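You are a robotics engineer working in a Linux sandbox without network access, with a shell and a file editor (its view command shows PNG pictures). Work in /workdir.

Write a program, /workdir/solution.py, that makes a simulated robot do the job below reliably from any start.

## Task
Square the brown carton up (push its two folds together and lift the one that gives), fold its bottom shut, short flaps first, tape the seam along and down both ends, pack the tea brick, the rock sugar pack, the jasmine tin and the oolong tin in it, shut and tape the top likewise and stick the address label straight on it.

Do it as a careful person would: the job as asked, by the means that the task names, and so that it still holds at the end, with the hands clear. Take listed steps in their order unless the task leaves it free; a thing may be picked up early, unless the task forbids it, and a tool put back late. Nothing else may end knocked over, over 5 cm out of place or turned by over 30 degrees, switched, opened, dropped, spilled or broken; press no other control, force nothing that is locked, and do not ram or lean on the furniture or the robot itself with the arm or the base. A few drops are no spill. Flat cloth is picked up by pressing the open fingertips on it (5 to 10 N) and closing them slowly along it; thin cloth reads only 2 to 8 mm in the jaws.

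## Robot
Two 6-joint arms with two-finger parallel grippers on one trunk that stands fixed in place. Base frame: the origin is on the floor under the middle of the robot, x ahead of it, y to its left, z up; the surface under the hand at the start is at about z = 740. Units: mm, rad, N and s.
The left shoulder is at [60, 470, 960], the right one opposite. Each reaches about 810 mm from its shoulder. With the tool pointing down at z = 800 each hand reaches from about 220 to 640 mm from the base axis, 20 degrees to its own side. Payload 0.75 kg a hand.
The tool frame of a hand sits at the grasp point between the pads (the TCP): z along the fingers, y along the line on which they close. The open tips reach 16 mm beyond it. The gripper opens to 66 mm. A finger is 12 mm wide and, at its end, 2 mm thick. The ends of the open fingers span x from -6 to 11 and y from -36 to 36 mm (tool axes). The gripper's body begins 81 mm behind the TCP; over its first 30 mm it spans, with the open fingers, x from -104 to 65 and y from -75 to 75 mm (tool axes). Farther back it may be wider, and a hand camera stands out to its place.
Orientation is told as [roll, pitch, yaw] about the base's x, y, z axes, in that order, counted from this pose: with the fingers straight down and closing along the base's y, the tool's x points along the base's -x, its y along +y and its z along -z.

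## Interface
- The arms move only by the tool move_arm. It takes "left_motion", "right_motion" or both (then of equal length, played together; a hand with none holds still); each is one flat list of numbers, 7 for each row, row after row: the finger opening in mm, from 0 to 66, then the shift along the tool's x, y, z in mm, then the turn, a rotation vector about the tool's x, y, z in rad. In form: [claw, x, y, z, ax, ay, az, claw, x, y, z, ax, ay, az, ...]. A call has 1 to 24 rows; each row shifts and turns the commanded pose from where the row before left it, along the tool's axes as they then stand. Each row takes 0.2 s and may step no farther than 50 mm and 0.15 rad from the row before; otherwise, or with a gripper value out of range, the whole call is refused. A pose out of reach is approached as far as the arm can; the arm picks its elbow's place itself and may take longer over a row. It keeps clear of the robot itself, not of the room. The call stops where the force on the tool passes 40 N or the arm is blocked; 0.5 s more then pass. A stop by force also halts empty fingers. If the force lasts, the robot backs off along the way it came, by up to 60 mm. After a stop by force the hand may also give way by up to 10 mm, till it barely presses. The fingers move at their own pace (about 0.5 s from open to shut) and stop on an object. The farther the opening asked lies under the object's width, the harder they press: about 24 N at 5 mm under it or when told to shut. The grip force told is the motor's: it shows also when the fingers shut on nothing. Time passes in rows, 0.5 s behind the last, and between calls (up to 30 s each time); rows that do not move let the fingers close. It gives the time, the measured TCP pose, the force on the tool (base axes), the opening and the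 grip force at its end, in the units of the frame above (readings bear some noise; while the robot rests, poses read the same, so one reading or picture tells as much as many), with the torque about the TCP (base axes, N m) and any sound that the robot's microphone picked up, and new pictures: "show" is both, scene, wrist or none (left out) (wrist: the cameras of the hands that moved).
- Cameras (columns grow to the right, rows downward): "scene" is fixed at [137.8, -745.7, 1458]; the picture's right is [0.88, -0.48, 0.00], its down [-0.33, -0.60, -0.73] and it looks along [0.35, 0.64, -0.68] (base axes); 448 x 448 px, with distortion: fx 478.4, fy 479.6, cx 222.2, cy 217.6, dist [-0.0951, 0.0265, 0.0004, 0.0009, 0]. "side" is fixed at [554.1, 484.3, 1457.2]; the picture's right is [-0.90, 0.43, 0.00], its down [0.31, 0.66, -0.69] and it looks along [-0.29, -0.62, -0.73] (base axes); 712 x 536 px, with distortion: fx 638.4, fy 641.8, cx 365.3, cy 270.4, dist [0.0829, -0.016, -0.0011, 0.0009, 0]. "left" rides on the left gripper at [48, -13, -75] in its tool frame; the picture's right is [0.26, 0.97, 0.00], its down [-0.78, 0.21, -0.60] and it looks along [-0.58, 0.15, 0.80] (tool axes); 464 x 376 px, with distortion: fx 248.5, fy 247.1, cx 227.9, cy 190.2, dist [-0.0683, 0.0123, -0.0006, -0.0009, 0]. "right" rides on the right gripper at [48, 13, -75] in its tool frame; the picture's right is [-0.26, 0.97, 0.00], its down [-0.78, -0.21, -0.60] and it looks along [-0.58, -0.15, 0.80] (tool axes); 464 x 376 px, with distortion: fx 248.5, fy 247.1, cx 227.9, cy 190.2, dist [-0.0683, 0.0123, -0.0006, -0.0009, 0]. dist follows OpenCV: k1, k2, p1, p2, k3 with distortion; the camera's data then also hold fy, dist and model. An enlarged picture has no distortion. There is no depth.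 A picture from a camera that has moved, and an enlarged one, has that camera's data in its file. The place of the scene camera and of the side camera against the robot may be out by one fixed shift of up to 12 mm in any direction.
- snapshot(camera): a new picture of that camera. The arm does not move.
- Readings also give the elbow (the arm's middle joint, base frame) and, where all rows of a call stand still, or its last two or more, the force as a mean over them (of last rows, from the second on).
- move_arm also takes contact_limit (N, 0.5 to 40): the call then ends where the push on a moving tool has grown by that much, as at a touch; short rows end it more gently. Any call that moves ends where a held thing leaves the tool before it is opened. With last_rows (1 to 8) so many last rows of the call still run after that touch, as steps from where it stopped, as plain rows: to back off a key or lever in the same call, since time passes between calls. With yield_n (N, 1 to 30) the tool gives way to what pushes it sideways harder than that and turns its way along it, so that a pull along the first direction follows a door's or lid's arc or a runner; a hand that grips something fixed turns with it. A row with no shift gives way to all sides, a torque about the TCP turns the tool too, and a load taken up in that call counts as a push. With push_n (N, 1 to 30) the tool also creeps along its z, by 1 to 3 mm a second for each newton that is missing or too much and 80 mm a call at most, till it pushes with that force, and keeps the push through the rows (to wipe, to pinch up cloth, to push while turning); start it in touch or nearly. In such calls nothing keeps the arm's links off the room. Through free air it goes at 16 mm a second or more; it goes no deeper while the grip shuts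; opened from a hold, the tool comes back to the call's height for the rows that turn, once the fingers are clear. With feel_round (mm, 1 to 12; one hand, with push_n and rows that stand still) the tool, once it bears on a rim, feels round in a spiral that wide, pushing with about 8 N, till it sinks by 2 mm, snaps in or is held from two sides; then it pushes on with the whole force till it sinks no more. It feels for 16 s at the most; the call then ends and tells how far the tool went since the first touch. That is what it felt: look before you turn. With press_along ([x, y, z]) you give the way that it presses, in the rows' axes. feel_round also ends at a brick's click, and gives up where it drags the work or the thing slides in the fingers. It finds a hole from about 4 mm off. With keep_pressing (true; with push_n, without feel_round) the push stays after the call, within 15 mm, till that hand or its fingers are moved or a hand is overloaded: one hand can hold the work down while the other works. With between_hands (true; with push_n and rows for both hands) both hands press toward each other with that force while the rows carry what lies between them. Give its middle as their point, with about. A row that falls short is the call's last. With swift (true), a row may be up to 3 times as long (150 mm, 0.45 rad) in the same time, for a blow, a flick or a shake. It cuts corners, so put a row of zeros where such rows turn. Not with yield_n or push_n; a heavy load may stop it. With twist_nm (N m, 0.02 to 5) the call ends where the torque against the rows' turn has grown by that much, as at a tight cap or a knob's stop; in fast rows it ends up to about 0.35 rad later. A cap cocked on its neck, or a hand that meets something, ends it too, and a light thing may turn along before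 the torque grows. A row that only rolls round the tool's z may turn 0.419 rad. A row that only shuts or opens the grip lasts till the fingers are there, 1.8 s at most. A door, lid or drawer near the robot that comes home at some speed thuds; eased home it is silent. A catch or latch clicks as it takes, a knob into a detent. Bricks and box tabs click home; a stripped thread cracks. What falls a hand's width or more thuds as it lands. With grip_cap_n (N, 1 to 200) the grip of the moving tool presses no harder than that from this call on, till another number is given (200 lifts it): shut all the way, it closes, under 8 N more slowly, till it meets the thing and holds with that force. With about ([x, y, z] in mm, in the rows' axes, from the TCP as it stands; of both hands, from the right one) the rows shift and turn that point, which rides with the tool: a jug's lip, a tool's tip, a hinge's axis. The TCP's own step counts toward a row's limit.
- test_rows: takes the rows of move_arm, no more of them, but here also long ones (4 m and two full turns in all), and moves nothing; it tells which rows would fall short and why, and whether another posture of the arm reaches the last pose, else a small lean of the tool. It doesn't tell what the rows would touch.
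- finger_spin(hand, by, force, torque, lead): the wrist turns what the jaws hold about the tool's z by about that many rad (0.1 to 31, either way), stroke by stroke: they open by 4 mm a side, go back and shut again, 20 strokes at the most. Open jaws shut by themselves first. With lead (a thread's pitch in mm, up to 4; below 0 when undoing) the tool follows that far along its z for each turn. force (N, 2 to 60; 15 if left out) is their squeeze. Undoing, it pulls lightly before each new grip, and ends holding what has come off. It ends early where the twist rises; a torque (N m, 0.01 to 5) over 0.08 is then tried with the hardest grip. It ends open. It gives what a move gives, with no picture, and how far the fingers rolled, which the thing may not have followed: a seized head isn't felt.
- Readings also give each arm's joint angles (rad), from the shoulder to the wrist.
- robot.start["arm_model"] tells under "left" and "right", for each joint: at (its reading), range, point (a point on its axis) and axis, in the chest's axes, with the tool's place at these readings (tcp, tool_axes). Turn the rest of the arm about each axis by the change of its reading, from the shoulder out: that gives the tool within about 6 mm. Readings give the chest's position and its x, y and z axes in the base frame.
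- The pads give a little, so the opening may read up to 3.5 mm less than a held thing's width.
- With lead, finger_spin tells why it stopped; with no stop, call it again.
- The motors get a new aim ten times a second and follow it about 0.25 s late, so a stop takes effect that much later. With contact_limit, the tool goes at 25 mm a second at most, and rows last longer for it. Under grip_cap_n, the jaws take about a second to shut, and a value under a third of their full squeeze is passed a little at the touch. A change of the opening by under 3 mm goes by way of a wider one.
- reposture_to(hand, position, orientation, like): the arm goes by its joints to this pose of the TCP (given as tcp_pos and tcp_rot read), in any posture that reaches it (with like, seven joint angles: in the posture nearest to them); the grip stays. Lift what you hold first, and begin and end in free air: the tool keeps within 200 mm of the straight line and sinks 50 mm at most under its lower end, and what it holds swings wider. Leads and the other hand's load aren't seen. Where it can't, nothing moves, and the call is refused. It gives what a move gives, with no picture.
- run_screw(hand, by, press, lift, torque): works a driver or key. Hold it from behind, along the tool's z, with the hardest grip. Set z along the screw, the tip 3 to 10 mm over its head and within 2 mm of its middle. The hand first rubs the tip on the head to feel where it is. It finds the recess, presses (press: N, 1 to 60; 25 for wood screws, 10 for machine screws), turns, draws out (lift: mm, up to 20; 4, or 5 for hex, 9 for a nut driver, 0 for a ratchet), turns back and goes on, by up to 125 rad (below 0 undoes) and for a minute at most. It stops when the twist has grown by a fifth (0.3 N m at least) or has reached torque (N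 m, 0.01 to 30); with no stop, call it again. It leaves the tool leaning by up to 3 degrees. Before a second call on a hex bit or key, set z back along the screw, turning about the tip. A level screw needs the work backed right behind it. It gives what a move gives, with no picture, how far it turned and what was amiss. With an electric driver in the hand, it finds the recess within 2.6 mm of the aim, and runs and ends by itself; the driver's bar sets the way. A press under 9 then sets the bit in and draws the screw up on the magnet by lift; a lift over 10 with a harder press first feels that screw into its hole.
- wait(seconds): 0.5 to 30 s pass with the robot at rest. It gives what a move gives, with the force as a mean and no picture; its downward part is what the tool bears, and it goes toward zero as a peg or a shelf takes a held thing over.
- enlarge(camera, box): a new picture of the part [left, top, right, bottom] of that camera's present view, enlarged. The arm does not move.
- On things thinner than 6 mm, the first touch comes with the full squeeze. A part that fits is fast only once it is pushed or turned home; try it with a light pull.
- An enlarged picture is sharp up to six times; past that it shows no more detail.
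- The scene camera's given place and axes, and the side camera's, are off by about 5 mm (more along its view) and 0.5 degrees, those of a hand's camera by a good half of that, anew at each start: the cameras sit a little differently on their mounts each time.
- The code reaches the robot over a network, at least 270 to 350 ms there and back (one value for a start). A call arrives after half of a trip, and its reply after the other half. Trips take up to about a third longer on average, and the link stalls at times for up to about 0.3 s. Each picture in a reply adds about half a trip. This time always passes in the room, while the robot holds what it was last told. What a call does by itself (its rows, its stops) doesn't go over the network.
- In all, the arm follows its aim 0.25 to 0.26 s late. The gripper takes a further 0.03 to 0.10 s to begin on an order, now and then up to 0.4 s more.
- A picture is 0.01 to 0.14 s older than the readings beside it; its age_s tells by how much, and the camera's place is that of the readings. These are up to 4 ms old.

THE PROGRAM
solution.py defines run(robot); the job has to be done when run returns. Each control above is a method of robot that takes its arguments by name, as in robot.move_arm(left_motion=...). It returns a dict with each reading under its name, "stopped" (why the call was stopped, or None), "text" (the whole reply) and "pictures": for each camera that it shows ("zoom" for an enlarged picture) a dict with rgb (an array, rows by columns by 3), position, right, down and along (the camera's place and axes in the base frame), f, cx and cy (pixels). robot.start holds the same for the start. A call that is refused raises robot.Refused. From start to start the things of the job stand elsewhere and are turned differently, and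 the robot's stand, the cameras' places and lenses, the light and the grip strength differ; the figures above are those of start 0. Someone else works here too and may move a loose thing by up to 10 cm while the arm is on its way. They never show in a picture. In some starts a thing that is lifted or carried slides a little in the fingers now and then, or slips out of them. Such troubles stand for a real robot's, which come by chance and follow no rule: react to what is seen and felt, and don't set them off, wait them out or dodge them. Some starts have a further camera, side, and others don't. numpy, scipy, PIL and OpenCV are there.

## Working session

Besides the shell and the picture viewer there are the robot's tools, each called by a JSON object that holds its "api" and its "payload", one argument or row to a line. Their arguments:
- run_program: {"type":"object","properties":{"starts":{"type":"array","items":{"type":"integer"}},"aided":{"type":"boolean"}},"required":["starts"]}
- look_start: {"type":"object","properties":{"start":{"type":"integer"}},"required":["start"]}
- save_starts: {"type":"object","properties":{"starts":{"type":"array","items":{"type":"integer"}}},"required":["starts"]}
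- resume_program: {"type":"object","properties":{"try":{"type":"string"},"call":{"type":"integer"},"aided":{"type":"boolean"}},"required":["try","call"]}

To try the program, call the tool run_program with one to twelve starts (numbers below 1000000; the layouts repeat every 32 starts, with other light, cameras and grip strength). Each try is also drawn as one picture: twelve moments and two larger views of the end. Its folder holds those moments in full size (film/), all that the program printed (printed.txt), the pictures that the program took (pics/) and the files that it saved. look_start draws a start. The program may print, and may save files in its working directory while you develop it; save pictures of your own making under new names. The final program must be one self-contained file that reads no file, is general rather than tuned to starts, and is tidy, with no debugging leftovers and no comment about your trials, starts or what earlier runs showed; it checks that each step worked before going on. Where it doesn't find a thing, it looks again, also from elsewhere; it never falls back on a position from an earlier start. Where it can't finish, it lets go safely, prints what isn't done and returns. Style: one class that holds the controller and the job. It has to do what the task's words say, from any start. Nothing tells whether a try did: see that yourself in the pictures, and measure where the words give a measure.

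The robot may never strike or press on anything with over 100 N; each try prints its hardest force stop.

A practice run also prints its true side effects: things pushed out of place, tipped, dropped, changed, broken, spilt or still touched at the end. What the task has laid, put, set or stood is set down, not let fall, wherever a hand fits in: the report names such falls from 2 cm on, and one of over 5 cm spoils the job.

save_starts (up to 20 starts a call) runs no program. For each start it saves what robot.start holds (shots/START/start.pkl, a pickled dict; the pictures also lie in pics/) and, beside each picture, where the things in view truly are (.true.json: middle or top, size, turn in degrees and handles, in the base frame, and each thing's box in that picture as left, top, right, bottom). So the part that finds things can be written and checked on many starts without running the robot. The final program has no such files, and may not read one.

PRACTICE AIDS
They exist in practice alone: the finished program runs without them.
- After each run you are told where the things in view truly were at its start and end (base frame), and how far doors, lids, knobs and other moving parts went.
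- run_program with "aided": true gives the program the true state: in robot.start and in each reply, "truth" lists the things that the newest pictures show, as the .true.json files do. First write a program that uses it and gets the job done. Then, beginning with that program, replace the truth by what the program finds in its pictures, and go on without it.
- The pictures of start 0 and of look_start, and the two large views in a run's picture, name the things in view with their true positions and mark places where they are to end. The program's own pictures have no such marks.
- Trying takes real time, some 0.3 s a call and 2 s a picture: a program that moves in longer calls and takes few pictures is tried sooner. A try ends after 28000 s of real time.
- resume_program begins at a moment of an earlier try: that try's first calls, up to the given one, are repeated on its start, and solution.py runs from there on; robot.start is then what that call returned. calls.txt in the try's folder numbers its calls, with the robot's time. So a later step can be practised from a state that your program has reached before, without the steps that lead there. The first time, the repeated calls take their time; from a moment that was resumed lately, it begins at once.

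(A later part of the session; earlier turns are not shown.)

```bash
cd /workdir; cat src/a_base.py src/b_vision.py
```

```text
"""Makes up a carton, packs it, tapes it and labels it with two arms.

The cameras and the arms are first calibrated against each other on the flat carton. Every later step fits a model of
the thing that it handles to new pictures, acts, and checks the outcome. Lengths are in mm, joint angles in rad and
all other angles in degrees.
"""
from contextlib import contextmanager, suppress
from functools import partial
from itertools import product
from types import SimpleNamespace

import cv2
import numpy as np
from scipy.optimize import least_squares
from scipy.sparse.csgraph import dijkstra
from scipy.spatial.distance import cdist
from scipy.spatial.transform import Rotation

X, Y, Z = np.eye(3)
TABLE = 740.0
HANDS = ('left', 'right')
OTHER = {'left': 'right', 'right': 'left'}


class Trouble(Exception):
    """A step did not go as it should."""


# ---------------------------------------------------------------------------------------------------------- geometry

def unit(v):
    return np.asarray(v, float) / np.linalg.norm(v)


def sin(degrees):
    return np.sin(np.radians(degrees))


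def cos(degrees):
    return np.cos(np.radians(degrees))


def heading(degrees):
    return np.array([cos(degrees), sin(degrees), 0.0])


def bearing(v):
    return np.degrees(np.arctan2(v[1], v[0]))


def wrap(angle, period=360.0):
    return (angle + period / 2) % period - period / 2


def rotation(vector):
    return Rotation.from_rotvec(vector).as_matrix()


def rotation_vector(matrix):
    return Rotation.from_matrix(matrix).as_rotvec()


def turn(axis, degrees):
    return rotation(unit(axis) * np.radians(degrees))


def spin(axis, radians):
    """Rotation matrices about the coordinate axis with that index, for an array of angles."""
    i, j = (axis + 1) % 3, (axis + 2) % 3
    m = np.zeros(np.shape(radians) + (3, 3))
    m[..., axis, axis] = 1
    m[..., i, i] = m[..., j, j] = np.cos(radians)
    m[..., j, i] = np.sin(radians)
    m[..., i, j] = -m[..., j, i]
    return m


def frame(z, x):
    """Axes with that z, and an x as near to the given one as can be."""
    z = unit(z)
    x = unit(x - z * np.dot(x, z))
    return np.column_stack([x, np.cross(z, x), z])


def lean(azimuth, tilt, roll=0.0):
    """Tool axes: the fingers point down, tilted toward the azimuth; without a roll they close level."""
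    ahead = heading(azimuth)
    return frame(ahead * sin(tilt) - Z * cos(tilt), -ahead * cos(tilt) - Z * sin(tilt)) @ turn(Z, roll)


def by_tip(point, axes, tip=None):
    """The tool pose that puts a point of the hand (the shut fingertips if none is named) at that place."""
    return point - axes @ (TIP if tip is None else tip), axes


def shifted(pose, by):
    return pose[0] + by, pose[1]


def backed(pose, distance):
    return shifted(pose, -pose[1][:, 2] * distance)


def grid(low, high, counts=(2, 2, 2)):
    lines = [np.linspace(a, b, n) for a, b, n in zip(low, high, counts)]
    return np.stack(np.meshgrid(*lines, indexing='ij'), -1).reshape(-1, len(lines))


def drum(x, y, radius, low, high):
    return np.array([heading(a) * radius + [x, y, z] for a in range(0, 360, 18) for z in (low, high)])


def placed(points, place):
    """Points of a thing that stands on the table at (x, y, yaw)."""
    return points @ spin(2, np.radians(place[2])).T + [place[0], place[1], TABLE]


def way_to(place, goal):
    """The shift and the shorter turn from one place to another."""
    return np.r_[goal[:2] - place[:2], wrap(goal[2] - place[2])]


def apart(place, goal, distance, angle):
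    change = way_to(place, goal)
    return np.linalg.norm(change[:2]) > distance or abs(change[2]) > angle


def swept(points, places):
    """Those points for each of many places."""
    axes = np.swapaxes(spin(2, np.radians(places[:, 2])), 1, 2)
    return points @ axes + np.c_[places[:, :2], np.full(len(places), TABLE)][:, None]


def block(place, low, high):
    """An obstacle: the box between two corners, given in the axes of a thing at that place."""
    low, high = np.array(low, float), np.array(high, float)
    return placed((low + high) / 2, place), turn(Z, place[2]), (high - low) / 2


def distance_to(box, points):
    centre, axes, half = box
    out = np.abs((points - centre) @ axes) - half
    return np.linalg.norm(np.maximum(out, 0), axis=-1) + np.minimum(out.max(-1), 0)


def hidden(boxes, eyes, points):
    """Whether one of the boxes stands between each eye and each point."""
    behind = np.zeros(np.broadcast(eyes, points).shape[:-1], bool)
    for centre, axes, half in boxes:
        begin, line = (eyes - centre) @ axes, (points - eyes) @ axes + 1e-9
        ends = (-half - begin) / line, (half - begin) / line
        behind |= np.minimum(*ends).max(-1).clip(0) < np.maximum(*ends).min(-1).clip(None, 1)
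    return behind


# ---------------------------------------------------------------------------------------------------------- the arms

SHOULDER = {'left': np.array([60.0, 470.0, 960.0]), 'right': np.array([60.0, -470.0, 960.0])}
MIRROR = {'left': np.array([-1.0, 1, 1, -1, 1, -1]), 'right': np.ones(6)}
UPPER_ARM, FOREARM, HAND_LENGTH, ELBOW_OFFSET = 305.85, 300.0, 199.74, 0.196
JOINT_LOW = np.array([-3.054, -1.815, 0.035, -3.054, -1.833, -3.054])
JOINT_HIGH = np.array([3.054, 1.222, 3.107, 3.054, 2.199, 3.054])
ROBOT_BODY = [block((0, 0, 0), (-200, -650, -300), (168, 650, 93))] + [
    block((60, y, 0), (-75, -75, 90), (75, 75, 240)) for y in (-470, 470)]
JOINT_LEVER = np.array([480.0, 450, 380, 170, 220, 110])        # about how far a joint swings the hand, in mm per rad
STIFFNESS = np.array([78.0, 240, 170, 80, 150, 14])             # of the joints, in N m per rad
FRICTION = np.radians([[0.28, 0.07, 0.33, 0.19, 0.18, 0.4], [0, 1.1, 0.66, 3.2, 0.3, 0]])   # as lag: plain, and by load
SAG = np.radians([0, 2.03, 1.36, 5.8, 2.2, 0])                  # by load
WIDE = 66.0
TIP_EDGE = np.array([8.0, 0, 16])                               # of the fingertips, on the camera's side
FLAT_PLACE = np.array([390.0, -250, -84])
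WORK_PLACES = [((400, -170, 110), (370, -250), (430, -150)),    # for the bottom and the top: the best, and its bounds
               ((400, -205, 110), (390, -225), (420, -175))]
DOWN, TIP = np.diag([-1.0, 1, -1]), np.array([2.5, 0, 16])
EMPTY = SimpleNamespace(name=None, points=np.zeros((0, 3)), tip=TIP, middle=TIP, weight=0.0)    # a hand's load
HELD_LABEL = SimpleNamespace(**{**vars(EMPTY), 'points': grid((-70, -45, 16), (70, 45, 110))})
PARKED = {'left': np.array([0.72, -0.11, 1.63, 0.33, 1.12, -1.22]),
          'right': np.array([-0.17, -0.59, 2.1, 0.54, 1.53, -1.25])}
CROSSING = np.array([-0.35, 0.1, 1.6, -1.57, 0.45, 1.57])       # where the right wrist bends over with the tool level
HAND_CAMERA = {hand: (np.array([48.0, 13 * side, -75]), np.array([-0.29, -0.08 * side, 0.95]))
               for hand, side in (('left', -1), ('right', 1))}  # its place, and a ray that passes ahead of the fingers
ARM_SPREAD = np.r_[np.radians([1, 0.6, 0.5, 3, 3, 3]), [10] * 3, [3] * 3, np.radians([0.4] * 3)]
FIXED_SPREAD = np.r_[np.zeros(9), [9] * 3, np.radians([0.6] * 3)]


def forward(hand, joints):
    """TCP, tool axes, elbow and wrist, for one set of joint angles or an array of them."""
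    q = np.moveaxis(joints * MIRROR[hand], -1, 0)
    waist = spin(2, q[0])
    elbow = SHOULDER[hand] + (waist @ spin(1, q[1] + ELBOW_OFFSET))[..., 2] * UPPER_ARM
    forearm = waist @ spin(1, q[1] + q[2])
    wrist = elbow + forearm[..., 2] * FOREARM
    axes = forearm @ spin(2, q[3]) @ spin(1, q[4]) @ spin(2, q[5])
    return wrist + axes[..., 2] * HAND_LENGTH, axes, elbow, wrist


def inverse(hand, position, axes, flipped=False):
    """Joint angles for tool poses, with the elbow up, and how much reach is left."""
    to_wrist = position - axes[..., 2] * HAND_LENGTH - SHOULDER[hand]
    span = np.linalg.norm(to_wrist, axis=-1)
    d = np.minimum(span, UPPER_ARM + FOREARM - 0.05)
    slope = np.arccos(to_wrist[..., 2] / span)
    waist = np.arctan2(to_wrist[..., 1], to_wrist[..., 0])
    shoulder = slope - np.arccos((UPPER_ARM ** 2 + d * d - FOREARM ** 2) / (2 * UPPER_ARM * d)) - ELBOW_OFFSET
    pitch = slope + np.arccos((FOREARM ** 2 + d * d - UPPER_ARM ** 2) / (2 * FOREARM * d))
    m = np.swapaxes(spin(2, waist) @ spin(1, pitch), -1, -2) @ axes
    s = -1 if flipped else 1
    wrist = (np.arctan2(s * m[..., 1, 2], s * m[..., 0, 2]), s * np.arccos(np.clip(m[..., 2, 2], -1, 1)),
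             np.arctan2(s * m[..., 2, 1], -s * m[..., 2, 0]))
    return np.stack([waist, shoulder, pitch - shoulder, *wrist], -1) * MIRROR[hand], UPPER_ARM + FOREARM - span


def hand_points(gap):
    """Points on the fingers, the slide, the two cameras and the motor, in tool axes."""
    fingers = [grid((-3 - 24 * t, gap / 2, 16 - 62 * t), (8 + 11 * t, gap / 2 + 2 + 24 * t, 16 - 62 * t), (2, 2, 1))
               * [1, side, 1] for t in (0, 0.3, 0.65, 1) for side in (-1, 1)]
    return np.vstack(fingers + [grid((-20, -75, -98), (20, 75, -72), (2, 5, 2)),
                                grid((-108, -21, -133), (-65, 21, -93)),
                                grid((62, -24, -92), (62, 24, -72), (1, 2, 2)),
                                grid((-40, -25, -165), (20, 25, -125))])


def arm_spheres(hand, joints, points):
    """Centres and radii that stand for an arm with those points on its tool."""
    tcp, axes, elbow, wrist = forward(hand, joints)
    links = [wrist + axes[..., 2] * 35] + [wrist + (elbow - wrist) * t for t in (0, 0.2, 0.4, 0.6, 0.8, 1)]
    centres = np.concatenate([tcp[..., None, :] + points @ np.swapaxes(axes, -1, -2), np.stack(links, -2)], -2)
    return centres, np.r_[np.zeros(len(points)), np.full(len(links), 36.0)]


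def to_limits(joints):
    return np.minimum(joints - JOINT_LOW, JOINT_HIGH - joints).min(-1)


def joint_room(joints):
    """How far the joints are from their limits and the wrist from standing straight."""
    return np.minimum(to_limits(joints) - 0.04, np.abs(joints[..., 4]) - 0.22)


def gravity_load(hand, joints):
    """A measure of the torque that each joint bears from the arm's own weight."""
    tcp, _, elbow, wrist = forward(hand, joints + np.vstack([np.zeros(6), np.eye(6) * 1e-4]))
    height = (0.5 * tcp + 0.7 * wrist + 0.3 * elbow)[:, 2]
    return (height[1:] - height[0]) * 10


def rows_needed(hand, begin, end):
    positions, axes = forward(hand, np.linspace(begin, end, 13))[:2]
    shifts = np.linalg.norm(np.diff(positions, axis=0), axis=1)
    turns = np.linalg.norm(rotation_vector(np.swapaxes(axes[:-1], 1, 2) @ axes[1:]), axis=1)
    return int(12 * max(shifts.max() / 46, turns.max() / 0.14)) + 1


def spread_out(candidates, count):
    """That many postures that differ as much as can be, in an order with short ways between them."""
    chosen = [np.median(candidates, 0)]
    for _ in range(count):
        chosen.append(candidates[cdist(candidates * JOINT_LEVER, chosen * JOINT_LEVER).min(1).argmax()])
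    return sorted(chosen[1:], key=lambda joints: joints[5])


# -------------------------------------------------------------------------------------------- shapes of the things
# A shape is a list of convex parts, each given by its corners.

HALF_LONG, HALF_WIDE, FLAP, BOARD = 111.5, 81.5, 80.0, 3.0      # the carton: to the middle of its walls; its card
END = HALF_LONG + BOARD / 2                                     # from its middle to the outside of an end wall
HINGE_SHORT, HINGE_LONG = 47.0, 50.5                            # from the middle of the walls to the flaps' hinges
GOODS = {'tea brick': (85, 52, 26), 'rock sugar pack': (75, 50, 36),
         'jasmine tin': (54, 54, 40), 'oolong tin': (54, 54, 40)}
SLOTS = {'tea brick': (37, -25, -41, 27), 'rock sugar pack': (-41, 28, 139, 30),    # in the carton: x, y, yaw, and the
         'jasmine tin': (-68, -35, -137, 38), 'oolong tin': (68, 35, 43, 38)}       # tilt at which the hand fits in
LABEL_HEIGHT, LABEL_SPOT, BOARD_LEAN = 75.0, np.array([0.0, -38, 0]), 28.0
GUN_GRIP, GUN_NOSE, ON_GUN, ROLLER = np.array([55.0, 0, 25]), np.array([247.0, -33.5, 0]), np.diag([1.0, -1, -1]), 12.0
GUN_STANDS = ((500, -600), (470, -640), (540, -640), (480, -550), (540, -570))     # where the gun is stood on its nose
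GUN_CLEARINGS = np.array([(360, -500, -35), (370, -470, -60), (350, -560, -15), (390, -650, 30)])   # to lay it over at
SPRUNG, SHUT = [88, 88, 52, 52], [90] * 4                       # the flaps: folded and let go, and held down


def flat_shape():
    """The flat carton; x runs from the fold that stays to the one that gives."""
    parts = []
    for x, z, half, hinge, slope in ((-80, 1.5, 110, HINGE_LONG, 0), (110, 4.75, 80, HINGE_SHORT, -2),
                                     (-110, 8, 80, HINGE_SHORT, -2), (80, 11, 110, HINGE_LONG, 0)):
        panels = [grid((-half, -hinge, -1.5), (half, hinge, 1.5))]
        panels += [grid((3.7 - half, side * hinge, -1.5), (half - 3.7, side * (hinge + FLAP), 1.5)) for side in (-1, 1)]
        parts += [panel @ turn(Y, slope).T + [x, 0, z] for panel in panels]
    return parts


def tube_shape(upper, lower, shear=0.0):
    """The squared carton about the middle of its walls, with x along its length and z up its walls.

    The flaps' angles run from 0 (open) to 90 (shut), in the order +x, -x, +y, -y.
    """
    parts = []
    for k, (out, reach, half, hinge) in enumerate(((X, HALF_LONG, 80, HINGE_SHORT), (-X, HALF_LONG, 80, HINGE_SHORT),
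                                                   (Y, HALF_WIDE, 110, HINGE_LONG), (-Y, HALF_WIDE, 110, HINGE_LONG))):
        along = np.cross(Z, out)
        parts.append(grid((-1.5, -half, -hinge), (1.5, half, hinge)) @ [out, along, Z] + out * reach)
        for up, angle in ((Z, upper[k]), (-Z, lower[k])):
            axes = [out * cos(angle) + up * sin(angle), along, up * cos(angle) - out * sin(angle)]
            parts.append(grid((-1.5, 3.7 - half, 0), (1.5, half - 3.7, FLAP)) @ axes + out * reach + up * hinge)
    return [part @ [X, X * sin(shear) + Y * cos(shear), Z] for part in parts]


def ring(half_x, half_y, z):
    return np.array([p for p in grid((-1, -1, 0), (1, 1, 0), (5, 5, 1)) if abs(p).max() == 1]) * (half_x, half_y, 0) + Z * z


def thing(**looks):
    """The model of a thing: its convex parts, the boxes round it, its colour and points that show that colour."""
    return SimpleNamespace(**{'around': None, 'inside': 'lit', 'outside': ('table', 'dark'), 'round': False, **looks})


def goods_model(name, length, width, height):
    """One of the goods as it rests with those measures."""
    low, high = (-length / 2, -width / 2, 0), (length / 2, width / 2, height)
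    part = grid(low, high)
    points = grid((9 - length / 2, 9 - width / 2, height), (length / 2 - 9, width / 2 - 9, height), (4, 3, 1))
    if length == width:
        part, points = drum(0, 0, width / 2, 0, height), drum(0, 0, 19, height * 0.6, height)[::3]
    elif length == height:
        part, points = drum(0, 0, height / 2, -width / 2, width / 2) @ turn(X, 90) + Z * height / 2, points * 0.8
    return thing(parts=[part], boxes=[(low, high)], colour=name, points=points, round=length == width,
< truncated lines 325-385 >
...e gun': [GUN_FLAT, GUN_ON_EDGE, GUN_UPSIDE_DOWN],
    'board': [thing(
        parts=[np.array(board_face((0, 297), (-210, 210)))],
        boxes=[((k * 35 - 3, -215, 0), (170, 215, k * 66 + 66)) for k in range(4)],
        colour='white', points=np.array(board_face((14, 100, 190), (-195, -100, 0, 100, 195))),
        around=np.array(board_face([12], (-232, 232)) + [[-20, y, 0] for y in (-180, -60, 60, 180)]),
        yaws=range(-45, 50, 9), inside='white', outside=('table',))],
    'label': [thing(
        parts=[grid((-50, -35, LABEL_HEIGHT), (50, 35, LABEL_HEIGHT + 0.2))],
        boxes=[((-28, -60, 0), (93, 60, 76)), ((-50, -35, 68), (0, 35, 76))],
        colour='white', points=ring(43, 28, LABEL_HEIGHT), around=ring(63, 48, LABEL_HEIGHT), yaws=range(-90, 90, 15),
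        inside='white')],
    **{name: goods_models(name) for name in GOODS}}
REGIONS = {'tape gun': ((200, -780), (660, -60)), 'board': ((520, -600), (840, 100)), 'goods': ((200, -400), (720, 440))}


# ------------------------------------------------------------------------------------------------------------ pictures

PLAIN_TINT = (-0.2, 0.0, 90.0)


def chroma(rgb):
    """Warmth, greenness and brightness of each pixel."""
    r, g, b = np.moveaxis(np.log(cv2.GaussianBlur(rgb, (0, 0), 0.8).astype(np.float32) + 2), -1, 0)
    return r - b, g - (r + b) / 2, np.exp((r + g + b) / 3)


def project(view, points, pose=None):
    position, axes = pose or view.pose
    local = (points - position) @ axes
    depth = np.maximum(local[..., 2], 5)
    x, y = local[..., 0] / depth, local[..., 1] / depth
    k1, k2, p1, p2 = view.distortion[:4]
    r2 = np.minimum(x * x + y * y, 2.5)
    radial = 1 + k1 * r2 + k2 * r2 * r2
    bent = x * radial + 2 * p1 * x * y + p2 * (r2 + 2 * x * x), y * radial + p1 * (r2 + 2 * y * y) + 2 * p2 * x * y
    return np.stack(bent, -1) * view.focal + view.centre


def sample(image, pixels):
    """The image's values at those pixels; zero outside of it."""
    flat = pixels.reshape(-1, 2).astype(np.float32)
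    padded = np.pad(flat, ((0, -len(flat) % 1024), (0, 0))).reshape(-1, 1024, 2)
    values = cv2.remap(image.astype(np.float32, copy=False), padded, None, cv2.INTER_LINEAR)
    return values.reshape(-1, *image.shape[2:])[:len(flat)].reshape(pixels.shape[:-1] + image.shape[2:])


def make_view(picture):
    distortion = picture.get('dist')
    axes = np.column_stack([picture['right'], picture['down'], picture['along']])
    told = np.array(picture['position'], float), Rotation.from_matrix(axes).as_matrix()
    return SimpleNamespace(rgb=picture['rgb'], told=told, pose=told, size=np.array(picture['rgb'].shape[1::-1]),
                           distortion=np.zeros(4) if distortion is None else distortion,
                           focal=np.array([picture['f'], picture.get('fy') or picture['f']]),
                           centre=np.array([picture['cx'], picture['cy']]) - 0.5)


def table_tint(view):
    """The table's chroma in this picture: that of the coolest part of what lies where the table is."""
    pixels = project(view, grid((290, -700, TABLE), (600, 400, TABLE), (40, 90, 1)))
    values = sample(np.dstack(chroma(view.rgb)), pixels[((pixels > 0) & (pixels < view.size - 1)).all(1)])
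    if len(values) < 200:
        return None
    values = values[values[:, 2] >= np.percentile(values[:, 2], 40)]
    return np.median(values[values[:, 0] <= np.percentile(values[:, 0], 35)], 0)


def colour_masks(rgb, tint):
    """Each pixel's warmth, and which pixels may belong to what, judged by their colour against the table's."""
    warm, green, light = chroma(rgb)
    warm, green, light = warm - tint[0], green - tint[1], light / tint[2]
    table = (warm < 0.1) & (np.abs(green) < 0.09) & (light > 0.3)
    grey = (np.abs(warm - 0.25) < 0.17) & (np.abs(green) < 0.09)
    pink = (warm > 0.3) & (green < -0.11)
    glare = (warm > 0.12) & (warm < 0.4) & (light > 0.85)
    return warm, {'table': table,
                  'coloured': ~table & ~grey & (light > 0.15),
                  'lit': ~table & (light > np.where(grey, 0.8, 0.15)),
                  'dark': grey & (light < 0.8),
                  'white': grey & (light > 1.1),
                  'card': (warm > 0.62) & (warm < 1.12) & (np.abs(green - 0.06) < 0.09) & (light > 0.25),
                  'red': (warm > 0.7) & (green < -0.2),
                  'pink': pink,
                  'not pink': ~pink,
                  'tea brick': (warm > 0.44) & (warm < 0.7) & (np.abs(green - 0.04) < 0.07) & (light > 0.95),
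                  'rock sugar pack': (warm > 1.15) & (green > -0.12),
                  'jasmine tin': (green > 0.2) & (warm < 0.65) | (green > 0.09) & glare,
                  'oolong tin': (green < -0.15) & (warm < 0.85) | (green < -0.065) & glare}


def outline(view, parts):
    """Points on a shape's silhouette, as weights of its corners, with their pixels and outward normals."""
    corners = np.vstack(parts)
    local = (corners - view.pose[0]) @ view.pose[1]
    if local[:, 2].min() < 15:
        return np.zeros((0, len(corners))), np.zeros((0, 2)), np.zeros((0, 2))
    plain = (local[:, :2] / local[:, 2:] * view.focal).astype(np.float32)
    covered = np.zeros(view.size[::-1], np.uint8)
    weights, pixels, normals, first = [], [], [], 0
    for part in parts:
        hull = first + cv2.convexHull(plain[first:first + len(part)], returnPoints=False).ravel()
        ahead = np.roll(hull, -1)
        lengths = np.linalg.norm(plain[ahead] - plain[hull], axis=1)
        counts = np.clip(lengths / 5, 1, 40).astype(int)
        side = np.repeat(np.arange(len(hull)), counts)
        t = np.concatenate([(np.arange(n) + 0.5) / n for n in counts])[:, None]
        begin, end = np.eye(len(corners))[hull[side]], np.eye(len(corners))[ahead[side]]
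        mix = begin * (1 - t) + end * t
        here = project(view, mix @ corners)
        tangent = project(view, (mix + 0.01 * (end - begin)) @ corners) - here
        rim = np.clip(np.vstack([here, project(view, part)]), -3000, 3000)
        cv2.fillConvexPoly(covered, cv2.convexHull((rim * 8).astype(np.int32)), 1, shift=3)
        keep = lengths[side] > (3 if len(part) > 8 else 9)
        weights.append(mix[keep])
        pixels.append(here[keep])
        normals.append((tangent[:, ::-1] * [1, -1] / (np.linalg.norm(tangent, axis=1)[:, None] + 1e-9))[keep])
        first += len(part)
    weights, pixels, normals = np.vstack(weights), np.vstack(pixels), np.vstack(normals)
    if not len(pixels):
        return weights, pixels, normals
    free = ((pixels > 3) & (pixels < view.size - 4)).all(1)
    for step in (1.8, 5):
        free &= sample(covered, pixels + normals * step) < 0.3
    return weights[free], pixels[free], normals[free]


def find_edges(view, pixels, normals, reach, inside, outside):
    """Seeks along each normal for a step from the inside colour to an outside one: where found, and at what pixel."""
    if not len(pixels):
        return np.zeros(0, bool), pixels
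    steps = np.arange(-2 * int(reach) - 11, 2 * int(reach) + 12) / 2
    line = pixels[:, None] + normals[:, None] * steps[:, None]
    colour = sample(view.rgb, line)
    within, beyond = sample(view.masks[inside], line), sample(sum(view.masks[name] for name in outside), line)
    middle = np.arange(11, len(steps) - 11)

    def mean(values, low, high):
        return np.mean([values[:, middle + k] for k in range(low, high)], 0)

    contrast = mean(colour, -3, 0) - mean(colour, 1, 4)
    axis = np.array([1, 0, -1]) if inside == 'card' else None
    strength = np.linalg.norm(contrast, axis=2) if axis is None else contrast @ axis
    strength *= (mean(within, -9, -2) > 0.6) & (mean(beyond, 4, 11) > 0.55)
    best = (strength * (1 - 0.3 * (steps[middle] / (reach + 1)) ** 2)).argmax(1)
    rows = np.arange(len(pixels))
    near = middle[best][:, None] + np.arange(-4, 5)
    slope = colour[rows[:, None], near - 1] - colour[rows[:, None], near + 1]
    weight = np.maximum((slope * (contrast[rows, best][:, None] if axis is None else axis)).sum(2), 0) ** 2 + 1e-9
    return strength[rows, best] > 4, pixels + normals * ((weight * steps[near]).sum(1) / weight.sum(1))[:, None]


def match(view, parts, reach, inside='card', outside=('table',)):
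    """The edges in a picture that answer a shape's silhouette, sought that many mm to either side."""
    weights, pixels, normals = outline(view, parts)
    scale = view.focal[0] / np.linalg.norm(np.vstack(parts).mean(0) - view.pose[0])
    found, edges = find_edges(view, pixels, normals, np.clip(reach * scale, 2, 30), inside, outside)
    return SimpleNamespace(view=view, weights=weights[found], edges=edges[found], normals=normals[found], scale=scale,
                           sought=len(pixels))


def misses(edges, corners, pose=None):
    """By how many mm the silhouette misses each edge."""
    return ((project(edges.view, edges.weights @ corners, pose) - edges.edges) * edges.normals).sum(1) / edges.scale


def fit(views, shape, guess, spread, reaches=(14, 7, 3), **colours):
    """Fits the numbers of a shape to its silhouettes: the numbers, and the share of the outline that agrees."""
    guess, spread = np.array(guess, float), np.array(spread, float)
    change = np.zeros(len(guess))
    for reach in reaches:
        parts = shape(guess + change * spread)
        matches = [match(view, parts, reach, **colours) for view in views]

        def errors(c):
            corners = np.vstack(shape(guess + c * spread))
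            return np.concatenate([misses(edges, corners) for edges in matches] + [c])

        result = least_squares(errors, change, loss='cauchy', f_scale=max(1.2, reach / 4), max_nfev=12)
        change = result.x
    agreeing = (np.abs(result.fun[:-len(guess)]) < 2.5).sum()
    return guess + change * spread, agreeing / max(1, sum(edges.sought for edges in matches))


def search(views, colour, points, places, around=None, boxes=()):
    """Of the places (x, y, yaw), the one where a thing's points show its colour best, and how well (up to 1).

    A point that shows the table counts against a place, and so does the colour at the points around the thing.
    A picture has no say about a place that one of the boxes hides from it.
    """
    points, around = swept(points, places), None if around is None else swept(around, places)
    scores, seen = np.zeros(len(places)), np.full(len(places), 0.5)
    for view in views:
        own = cv2.blur(view.masks[colour].astype(np.float32), (3, 3))
        middles = project(view, points.mean(1))
        here = ((middles > 0) & (middles < view.size)).all(1) & ~hidden(boxes, view.pose[0], points.mean(1))
        if here.any():
            seen += here
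            scores[here] += sample(own - view.masks['table'], project(view, points[here])).mean(1)
            if around is not None:
                scores[here] -= sample(own, project(view, around[here])).mean(1)
    best = (scores / np.sqrt(seen)).argmax()
    return places[best], scores[best] / seen[best]


def places_near(place, distance, angle, counts):
    return grid((-distance, -distance, -angle), (distance, distance, angle), counts) + place[:3]


def nudged(pose, change):
    return pose[0] + pose[1] @ change[:3], pose[1] @ rotation(change[3:])


def sight(view, parts):
    """Corrects the pose of a picture's camera, which may be several degrees out, by a carton at a known place."""
    corners, start = np.vstack(parts), view.pose
    weights, pixels, normals = (a[::2] for a in outline(view, parts))
    if len(pixels) < 20:
        return
    contrast = cv2.blur(view.masks['card'].astype(np.float32) - view.masks['table'], (5, 5))
    shifts, middle, best = grid((-60, -60), (60, 60), (31, 31))[:, None], pixels.mean(0), -np.inf
    for angle in np.radians(np.arange(-9, 10, 3)):
        tried = (pixels - middle) @ spin(2, angle)[:2, :2] + middle + shifts
        score = (sample(contrast, tried - normals * 6) - sample(contrast, tried + normals * 6)).mean(1)
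        if score.max() > best:
            best, found = score.max(), tried[score.argmax()]
    edges = SimpleNamespace(view=view, weights=weights, edges=found, normals=normals, scale=1.0)
    change = np.zeros(6)
    for reach, slack in ((18, 1), (9, 10), (5, 15), (3, 15)):
        spread = np.array([slack] * 3 + [0.1] * 3)
        change = spread * least_squares(lambda c: np.r_[misses(edges, corners, nudged(start, c * spread)), c],
                                        change / spread, loss='soft_l1', max_nfev=10).x
        view.pose = nudged(start, change)
        edges = match(view, parts, reach)


def find_flat(views, near=None):
    """The flat carton's place. Its two ends are told apart by the slots between the flaps of its upper layer."""
    points = grid((-175, -115, 8), (175, 115, 8), (9, 7, 1))
    around = np.array([p for p in grid((-212, -152, 0), (212, 152, 0), (11, 9, 1)) if max(abs(p[:2]) - (200, 140)) > 0])
    places = grid((280, -480, -180), (560, -40, -6), (15, 23, 30)) if near is None else places_near(near, 110, 40, [12] * 3)
    place, score = search(views, 'card', points, places, around)
    place, agreeing = fit(views, lambda v: [placed(part, v) for part in flat_shape()], place, (20, 20, 6), (20, 9, 4))
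    if score < 0.15 or agreeing < 0.1:
        raise Trouble('the flat carton is not in view')
    if near is not None:
        return place
    half = grid((-42, 60, 11), (-18, 120, 11), (17, 12, 1)).reshape(17, 12, 3)
    lines, darkness = np.stack([half, half * (1, -1, 1)], 1), []
    for turned in (0, 180):
        light = [sample(view.rgb[..., 0], project(view, placed(lines, place + (0, 0, turned)))) for view in views]
        light = np.median(light, -1) + 5
        darkness.append((1 - light.min(1) / np.median(light, 1)).sum())
    return place + (0, 0, 180 * np.argmax(darkness))


def find(views, model, places, boxes, expected=None):
    """Seeks a thing at those places and fits its outline there: its place or None, and how well that agrees."""
    place = search(views, model.colour, model.points, places, model.around, boxes)[0]
    finer = places_near(place, 12, 12, (7, 7, 7 if len(model.yaws) > 1 else 1))
    place = search(views, model.colour, model.points, finer, model.around, boxes)[0]
    guesses = [place] + ([] if expected is None else [expected])
    if model.colour in GOODS:
        guesses += [place + Z * yaw for yaw in model.yaws[1:]] + list(places_near(place, 14, 0, (2, 2, 1)))
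    best = None, 0.1
    for guess in guesses:
        place, agreeing = fit(views, lambda v: [placed(part, v) for part in model.parts], guess, (10, 10, 10),
                              (12, 7, 4, 2.5), inside=model.inside, outside=model.outside)
        if agreeing > best[1] and search(views, model.colour, model.points, place[None], model.around, boxes)[1] > 0.15:
            best = place, agreeing
        if best[1] > 0.7:
            break
    return best
```

```bash
cd /workdir; sed -n 60,128p src/b_vision.py
```

```text
    points = grid((9 - length / 2, 9 - width / 2, height), (length / 2 - 9, width / 2 - 9, height), (4, 3, 1))
    if length == width:
        part, points = drum(0, 0, width / 2, 0, height), drum(0, 0, 19, height * 0.6, height)[::3]
    elif length == height:
        part, points = drum(0, 0, height / 2, -width / 2, width / 2) @ turn(X, 90) + Z * height / 2, points * 0.8
    return thing(parts=[part], boxes=[(low, high)], colour=name, points=points, round=length == width,
                 yaws=[0] if length == width else range(0, 180, 20), tip=np.zeros(3), middle=Z * height / 2, weight=0.8,
                 length=length, width=width, height=height)


def goods_models(name):
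    """One of the goods as it stands, and as it may lie after a fall."""
    a, b, c = GOODS[name]
    return [goods_model(name, *size) for size in dict.fromkeys(((a, b, c), (a, c, b), (b, c, a)))]


def gun_model(origin, axes, boxes, **grasp):
    """The tape gun at rest with its own axes so; their x runs from the middle of its handle to its nose."""
    parts = [drum(130, 26, 54, 5, 53), grid((-60, -10, 15), (70, 10, 43))]
    if axes[2, 2] < -0.5:
        parts.append(np.array([(56, -13, 0), (56, 40, 0), (160, 40, 0), (244, -34, 0), (236, -43, 0)]))
    red = np.vstack([grid((-50, 0, 36), (60, 0, 36), (10, 1, 1)), drum(130, 26, 25, 53, 53)[::7]])
    return thing(parts=[origin + part @ axes.T for part in parts], boxes=boxes, colour='red', points=origin + red @ axes.T,
                 yaws=range(0, 360, 15), outside=('table',), tip=np.array([235.0, -33.5, 29]),
                 middle=np.array([115.0, 10, 26]), weight=4.0, **grasp)


def alike(model, place):
    """The places in which one of the goods looks as it does in this one."""
    return place + Z * np.arange(0, 360, 20 if model.round else 180)[:, None]


def gripping(model, place, tilt, roll=0):
    """Tool poses for one of the goods at that place: coming up to it, on it, and lifting it."""
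    pose = placed(Z * min(model.height - 4, 45 + model.height / 4), place), lean(place[2], tilt, roll)
    return [backed(pose, 70), backed(pose, 38), pose, shifted(pose, Z * 32), shifted(pose, Z * 65)]


def hanging_label(tip):
    """The label as it droops toward -x from fingertips at that point."""
    steps = [(-25 * cos(pitch), 0, -25 * sin(pitch)) for pitch in (17, 30, 36, 37)]
    joints = np.cumsum([tip - np.array(steps[0]) / 2] + steps, 0)
    return [np.vstack([joints[k:k + 2] + Y * side for side in (-35, 35)]) for k in range(4)]


def gun_axes(angle):
    """The hanging tape gun in the carton's axes; its nose points down at 180 and toward -x at 90."""
    return np.column_stack([Z * cos(angle) - X * sin(angle), Z * sin(angle) + X * cos(angle), Y])


def board_face(up, across):
    return [[u * sin(BOARD_LEAN), a, u * cos(BOARD_LEAN)] for u in up for a in across]


# What the things look like, first as they stand and then as they may lie after a fall. The label's x runs from its free
# end to the feeder, and the instruction board's from the middle of its foot to its back.
GUN_FLAT = gun_model(np.zeros(3), np.eye(3),
                     [((-60, -11, 0), (76, 11, 44)), ((76, -30, 0), (186, 81, 58)), ((186, -46, 0), (248, 0, 56))],
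                     grip=np.array([40, 0, 25]), width=21, gap=44)
GUN_ON_EDGE = gun_model(np.array([0, -29, 32]), turn(Y, -21) @ turn(X, -90),
                        [((-60, -15, 0), (76, 15, 70)), ((76, -29, 0), (185, 29, 130)), ((185, -29, 90), (232, 29, 162))],
                        grip=np.array([131, -2, 92]), width=53, gap=WIDE)
GUN_UPSIDE_DOWN = gun_model(Z * 50, turn(Y, -4) @ turn(X, 180),
                            [((-60, -11, 0), (60, 11, 40)), ((56, -81, 0), (186, 30, 62)), ((186, -20, 0), (248, 46, 68))],
                            grip=np.array([-40, 0, 21]), width=21, gap=44)
MODELS = {
    'tape gun': [GUN_FLAT, GUN_ON_EDGE, GUN_UPSIDE_DOWN],
    'board': [thing(
        parts=[np.array(board_face((0, 297), (-210, 210)))],
```

```bash
cd /workdir; sed -n 1,330p src/c_control.py
```

```text
# ------------------------------------------------------------------------------------------- the controller and the job

class Packer:
    """Drives both arms through the job. All poses are in the frame that the calibration sets up."""

    def __init__(self, robot):
        self.robot, self.reading = robot, robot.start
        self.arms = {hand: SimpleNamespace(offset=np.zeros(6), shift=np.zeros(3), gap=WIDE, load=EMPTY)
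                     for hand in HANDS}
        for hand in HANDS:
            self.take_over(hand, True)
        self.cameras = {name: SimpleNamespace(mount=np.zeros(6), tints=[], first=make_view(picture))
                        for name, picture in robot.start['pictures'].items()}
        self.fixed = [name for name in self.cameras if name not in HANDS]
        self.models = {name: models[0] for name, models in MODELS.items()}
        self.places, self.homes, self.obstacles, self.fallen = {}, {}, {}, set()
        self.sounds, self.lane, self.edge = [], 4.0, 0.0
        self.carton = SimpleNamespace(lying=True, sealed=False, shear=0.0, flaps=[0] * 4)
        self.random = np.random.default_rng(0)

    # ---------------------------------------------------------------------------------------------------- readings

    def told_joints(self, hand):
        return np.delete(self.reading[hand + '_joint angles'], 2)

    def told_pose(self, hand):
        axes = Rotation.from_euler('xyz', self.reading[hand + '_tcp_rot']).as_matrix() @ DOWN
        return np.array(self.reading[hand + '_tcp_pos'], float), axes

    def joints(self, hand):
        return self.told_joints(hand) + self.arms[hand].offset

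    def pose_at(self, hand, joints):
        position, axes = forward(hand, joints)[:2]
        return position + self.arms[hand].shift, axes

    def pose(self, hand):
        """Where the tool is."""
        return self.pose_at(hand, self.joints(hand))

    def aim(self, hand):
        """Where the tool is meant to be."""
        return self.pose_at(hand, self.arms[hand].goal)

    def tip(self, hand):
        position, axes = self.pose(hand)
        return position + axes @ self.arms[hand].load.tip

    def opening(self, hand):
        return self.reading[hand + '_finger_gap']

    def solve(self, hand, position, axes, flipped=None):
        flipped = self.arms[hand].goal[4] < 0 if flipped is None else flipped
        return inverse(hand, position - self.arms[hand].shift, axes, flipped)

    # ------------------------------------------------------------------------------------------------------ moving

    def take_over(self, hand, stopped=False):
        """Goes on from where the arm stands. After a stop the robot's own command lies there too."""
        arm = self.arms[hand]
        arm.goal, arm.trim, arm.force = self.joints(hand), np.zeros(6), np.zeros(3)
        if stopped:
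            arm.command, arm.ordered, arm.sense = self.told_joints(hand), self.told_joints(hand), np.zeros(6)

    def order(self, hand, joints, force):
        """The joint command under which the soft arm stands at those joints while its tip exerts that force."""
        arm = self.arms[hand]
        position, axes = forward(hand, joints + np.vstack([np.zeros(6), np.eye(6) * 1e-4]))[:2]
        work = (position + axes @ arm.load.tip) @ force + (position + axes @ arm.load.middle)[:, 2] * arm.load.weight
        return joints - arm.offset + arm.trim + (work[1:] - work[0]) * 10 / STIFFNESS

    def allow_for_lag(self, hand, joints):
        """The command that brings the joints to those angles against their friction and the arm's weight."""
        arm, load = self.arms[hand], gravity_load(hand, joints)
        arm.sense, arm.ordered = np.clip(arm.sense + (joints - arm.ordered) / 0.003, -1, 1), joints
        return joints + arm.sense * (FRICTION[0] + FRICTION[1] * np.abs(load)) + SAG * load

    def play(self, tracks, **options):
        """Sends lists of joint commands, one for each hand, split into rows that the robot takes."""
        rows = {hand: [] for hand in tracks}
        for commands in zip(*tracks.values()):
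            lines = {hand: (self.arms[hand].command, self.allow_for_lag(hand, q)) for hand, q in zip(tracks, commands)}
            count = max(rows_needed(hand, *line) for hand, line in lines.items())
            for hand, line in lines.items():
                positions, axes = forward(hand, np.linspace(*line, count + 1))[:2]
                rows[hand] += [[self.arms[hand].gap, *((positions[k + 1] - positions[k]) @ axes[k]),
                                *rotation_vector(axes[k].T @ axes[k + 1])] for k in range(count)]
                self.arms[hand].command = line[1]
        total, show = max(map(len, rows.values())), options.pop('show', 'none')
        for first in range(0, total, 24):
            motions = {hand + '_motion': np.ravel(own[first:first + 24]).tolist() for hand, own in rows.items()}
            self.reading = self.robot.move_arm(**motions, **options, show=show if first + 24 >= total else 'none')
            lines = self.reading['text'].split('\n')
            self.sounds += [line for line in lines if 'heard' in line]
            stop = self.reading['stopped'] or next((line for line in lines if 'short' in line), None)
            if stop:
                for hand in tracks:
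                    self.take_over(hand, True)
                raise Trouble(f'the arm stopped: {stop}')

    def reposture(self, hand):
        """Sends an arm to its goal by its joints. Unlike rows, which are steps, this sets the robot's command outright."""
        arm = self.arms[hand]
        command = self.allow_for_lag(hand, self.order(hand, arm.goal, arm.force))
        position, axes = forward(hand, command)[:2]
        try:
            self.reading = self.robot.reposture_to(
                hand=hand, position=position.tolist(), like=np.insert(command, 2, 0).tolist(),
                orientation=Rotation.from_matrix(axes @ DOWN).as_euler('xyz').tolist())
            arm.command = command
        except self.robot.Refused:
            self.take_over(hand)
            raise Trouble(f'the {hand} arm cannot take that posture')

    def move(self, ways, step=40, **options):
        """Takes each hand on straight lines through its poses, with rows of that many mm.

        A pose may carry a third item, the force to exert there; without it the force stays as it is.
        """
        state = {hand: (self.arms[hand].goal, self.arms[hand].force) for hand in ways}
        tracks = {hand: [] for hand in ways}
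        for targets in zip(*ways.values()):
            legs, count = {}, 1
            for hand, (position, axes, *force) in zip(ways, targets):
                here = self.pose_at(hand, state[hand][0])
                push = force[0] - state[hand][1] if force else np.zeros(3)
                legs[hand] = here, position - here[0], rotation_vector(here[1].T @ axes), push
                length = max(np.linalg.norm(v) * scale for v, scale in zip(legs[hand][1:], (1, 150, 2.5)))
                count = max(count, int(np.ceil(length / step)))
            t = np.arange(1, count + 1)[:, None] / count
            for hand, (here, shift, twist, push) in legs.items():
                joints, slack = self.solve(hand, here[0] + t * shift, here[1] @ rotation(t * twist))
                if slack.min() < 0 or to_limits(joints - self.arms[hand].offset).min() < 0:
                    raise Trouble(f'a pose is out of the {hand} arm\'s reach')
                forces = state[hand][1] + t * push
                tracks[hand] += [self.order(hand, q, force) for q, force in zip(joints, forces)]
                state[hand] = joints[-1], forces[-1]
        for hand in ways:
            self.arms[hand].goal, self.arms[hand].force = state[hand]
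        self.play(tracks, **options)

    def go(self, hand, *poses, **options):
        self.move({hand: poses}, **options)

    def shift(self, hand, by, **options):
        self.go(hand, shifted(self.aim(hand), by), **options)

    def grip(self, hand, gap, **options):
        self.arms[hand].gap = gap
        self.play({hand: [self.arms[hand].ordered]}, **options)
        return self.opening(hand)

    def settle(self, *hands, within=2.0):
        """Trims the commands of hands until they stand where they are meant to."""
        for _ in range(4):
            tracks = {}
            for hand in hands:
                arm, (position, axes), aim = self.arms[hand], self.pose(hand), self.aim(hand)
                error = np.linalg.norm(position - aim[0] + (axes - aim[1]) @ arm.load.tip)
                if error > 22:
                    raise Trouble(f'the {hand} hand is held up')
                if error > within:
                    arm.trim = np.clip(arm.trim + arm.goal - self.joints(hand), -0.06, 0.06)
                    tracks[hand] = [self.order(hand, arm.goal, arm.force)]
            if not tracks:
                return
            self.play(tracks)

    def hold(self, hand, name, origin, axes):
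        """Notes that a hand holds a thing, whose place is given in the tool's axes."""
        model = self.models[name]
        points = np.vstack([grid(low, high, (3, 3, 2)) for low, high in model.boxes])
        self.obstacles.pop(name, None)
        self.fallen.discard(name)
        self.arms[hand].load = SimpleNamespace(name=name, origin=origin, axes=axes, points=origin + points @ axes.T,
                                               tip=origin + axes @ model.tip, middle=origin + axes @ model.middle,
                                               weight=model.weight)

    def carrying(self, hand, origin, axes):
        """The tool pose that puts what a hand holds at that place."""
        load = self.arms[hand].load
        return by_tip(origin, axes @ load.axes.T, load.origin)

    def carried(self, hand):
        """The place of what a hand holds."""
        load, (position, axes) = self.arms[hand].load, self.pose(hand)
        return position + axes @ load.origin, axes @ load.axes

    # ---------------------------------------------------------------------------------------------------- planning

    def boxes(self, *ignore, unseen=False):
        """The boxes round the things on the table, and if asked round what has not been seen yet."""
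        ignore += () if unseen else ('unseen',)
        return [box for name, own in self.obstacles.items() if name not in ignore for box in own]

    @contextmanager
    def keeping_out(self, low, high):
        """Plans made meanwhile keep out of the box between two corners, given in the carton's axes."""
        self.obstacles['sweep'] = [block(self.places['carton'], low, high)]
        try:
            yield
        finally:
            del self.obstacles['sweep']

    def spheres(self, hand, joints, gap=None):
        arm = self.arms[hand]
        points = np.vstack([hand_points(arm.gap if gap is None else gap), arm.load.points])
        centres, radii = arm_spheres(hand, joints, points)
        return centres + arm.shift, radii

    def clearance(self, hand, joints, gap=None, ignore=()):
        """For each set of joint angles, the arm's least distance from the room, the robot and the things."""
        centres, radii = self.spheres(hand, joints, gap)
        distances = [distance_to(box, centres) for box in ROBOT_BODY + self.boxes(*ignore, unseen=True)]
        if 'table' not in ignore:
            distances.append(centres[..., 2] - TABLE)
        if OTHER[hand] not in ignore:
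            others, sizes = self.spheres(OTHER[hand], self.arms[OTHER[hand]].goal)
            distances.append((cdist(centres.reshape(-1, 3), others) - sizes - 15).min(1).reshape(centres.shape[:-1]))
        return (np.min(distances, 0) - radii).min(-1)

    def room(self, hand, plans, flipped=None, **options):
        """For each list of poses, the least of its clearance and of what is left of the arm's reach and joint travel."""
        if not len(plans):
            raise Trouble(f'the {hand} hand has nowhere to go')
        joints, slack = self.solve(hand, *(np.array([[pose[k] for pose in plan] for plan in plans]) for k in (0, 1)),
                                   flipped)
        off_base = np.linalg.norm((forward(hand, joints)[3] - SHOULDER[hand])[..., :2], axis=-1) - 170
        room = np.min([slack * 2 - 10, joint_room(joints - self.arms[hand].offset) * 200, off_base], 0).min(1)
        room[(np.abs(np.diff(joints, axis=1)) > 2.5).any((1, 2))] = -100
        usable = room >= min(0, room.max())
        room[usable] = np.minimum(room[usable], self.clearance(hand, joints[usable], **options).min(1))
        return room

    def choose(self, hand, make, *choices, enough=20, least=0, **options):
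        """The poses that make gives for the choices with enough room, or else the most; earlier choices are preferred."""
        ranks = list(product(*(range(len(values)) for values in choices)))
        plans = [make(*(values[k] for values, k in zip(choices, rank))) for rank in ranks]
        room = self.room(hand, plans, **options)
        best = (np.minimum(room, enough) - np.sum(ranks, 1) * 0.7).argmax()
        self.left_room = room[best], [values[k] for values, k in zip(choices, ranks[best])], plans[best]  # DEV
        if room[best] < least:
            raise Trouble(f'the {hand} hand has no room')
        return plans[best]

    def route(self, hand, goal, margin):
        """Joint waypoints from the arm's goal to a new one that keep the margin, as far as the two ends allow."""
        ends = np.array([self.arms[hand].goal, goal])
        at_ends = self.clearance(hand, ends)

        def clear(joints):
            away = np.linalg.norm((joints[:, None] - ends) * JOINT_LEVER, axis=2)
            return self.clearance(hand, joints) >= np.minimum((at_ends - 3 + away * 0.12).min(1), margin)

        def passable(a, b):
            return clear(np.linspace(a, b, int(np.linalg.norm((b - a) * JOINT_LEVER) / 18) + 3)).all()

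        if passable(*ends):
            return [goal]
        nodes = list(ends)
        for position, axes in (self.pose_at(hand, q) for q in ends):
            home = unit((SHOULDER[hand] - position) * [1, 1, 0])
            steps = grid((0, 0, 0), (180, 140, 200), (4, 3, 3))[1:] @ [Z, -axes[:, 2], home]
            nodes += list(self.solve(hand, position + steps, axes)[0])
        mixed = ends[0] + self.random.random((400, 6)) * (ends[1] - ends[0])
        nodes = np.vstack([nodes, mixed + self.random.normal((0, -0.3, 0, 0, 0, 0), 0.35, (400, 6))])
        usable = (joint_room(nodes) > 0.05) & (nodes[:, 4] * goal[4] > 0) & clear(nodes)
        nodes = np.vstack([ends, nodes[2:][usable[2:]]])
        costs, checked = cdist(nodes * JOINT_LEVER, nodes * JOINT_LEVER) + 60, set()
        for _ in range(600):
            before = dijkstra(costs ** 1.3, indices=1, return_predecessors=True)[1]
            if before[0] < 0:
                break
            path = [0]
            while path[-1] != 1:
                path.append(before[path[-1]])
            for edge in zip(path, path[1:]):
                if edge not in checked and not passable(*nodes[list(edge)]):
                    costs[edge] = costs[edge[::-1]] = np.inf
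                    break
                checked.add(edge)
            else:
                return list(nodes[path[1:]])
        raise Trouble(f'there is no free way for the {hand} arm')

    def travel(self, hand, goal, gap=None, margin=40, **options):
        """Takes a hand through free air to a pose, or to a set of joint angles."""
        arm = self.arms[hand]
        if isinstance(goal, tuple):
            goal, slack = self.solve(hand, *goal)
            if slack < 0 or joint_room(goal - arm.offset) < -0.03:
                raise Trouble(f'a pose is out of the {hand} arm\'s reach')
        arm.gap = arm.gap if gap is None or arm.load.name else gap
        if goal[4] * arm.goal[4] < 0:
            self.travel(hand, self.crossing(hand, arm.goal[4] < 0))
            self.cross_wrist(hand)
        way = self.route(hand, goal, margin)
        arm.goal, arm.trim, arm.force = goal, np.zeros(6), np.zeros(3)
        self.play({hand: [self.order(hand, q, arm.force) for q in way + [goal]]}, **options)

    @staticmethod
    def crossing(hand, flipped):
        return CROSSING * MIRROR[hand] * np.r_[1, 1, 1, 1, -1 if flipped else 1, 1]

    def cross_wrist(self, hand):
        """Takes a wrist through its straight posture and bends it the other way."""
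        arm = self.arms[hand]
        arm.goal, arm.trim = self.crossing(hand, arm.goal[4] > 0), np.zeros(6)
        self.reposture(hand)
        if np.abs(self.joints(hand) - arm.goal).max() > 0.25:
            self.take_over(hand, True)
            raise Trouble('the wrist did not bend over')

    def back_off(self, hand):
        """Draws a hand away from whatever it touches. It keeps hold of a thing that it carries."""
        arm = self.arms[hand]
        self.take_over(hand)
        if arm.load.name and self.opening(hand) < 12:
            self.note(arm.load.name, np.r_[self.carried(hand)[0][:2], 0])
            self.fallen.add(arm.load.name)
            arm.load = EMPTY
        if not arm.load.name and self.opening(hand) > 1 and self.reading[hand + '_grasp_force'] > 3:
            self.grip(hand, min(self.opening(hand) + 20, WIDE))
        if self.room(hand, [[self.aim(hand)]])[0] < 25:
            ways = [[shifted(backed(self.aim(hand), back * t), Z * up * t) for t in (0.3, 0.6, 1)]
                    for back, up in ((70, 0), (60, 30), (30, 60), (0, 70), (35, 10), (0, 30))]
            self.go(hand, *ways[np.argmax(self.room(hand, ways) - np.arange(len(ways)))], step=15)
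        if self.room(hand, [[self.aim(hand)]], ignore=('carton',))[0] > 0:
```

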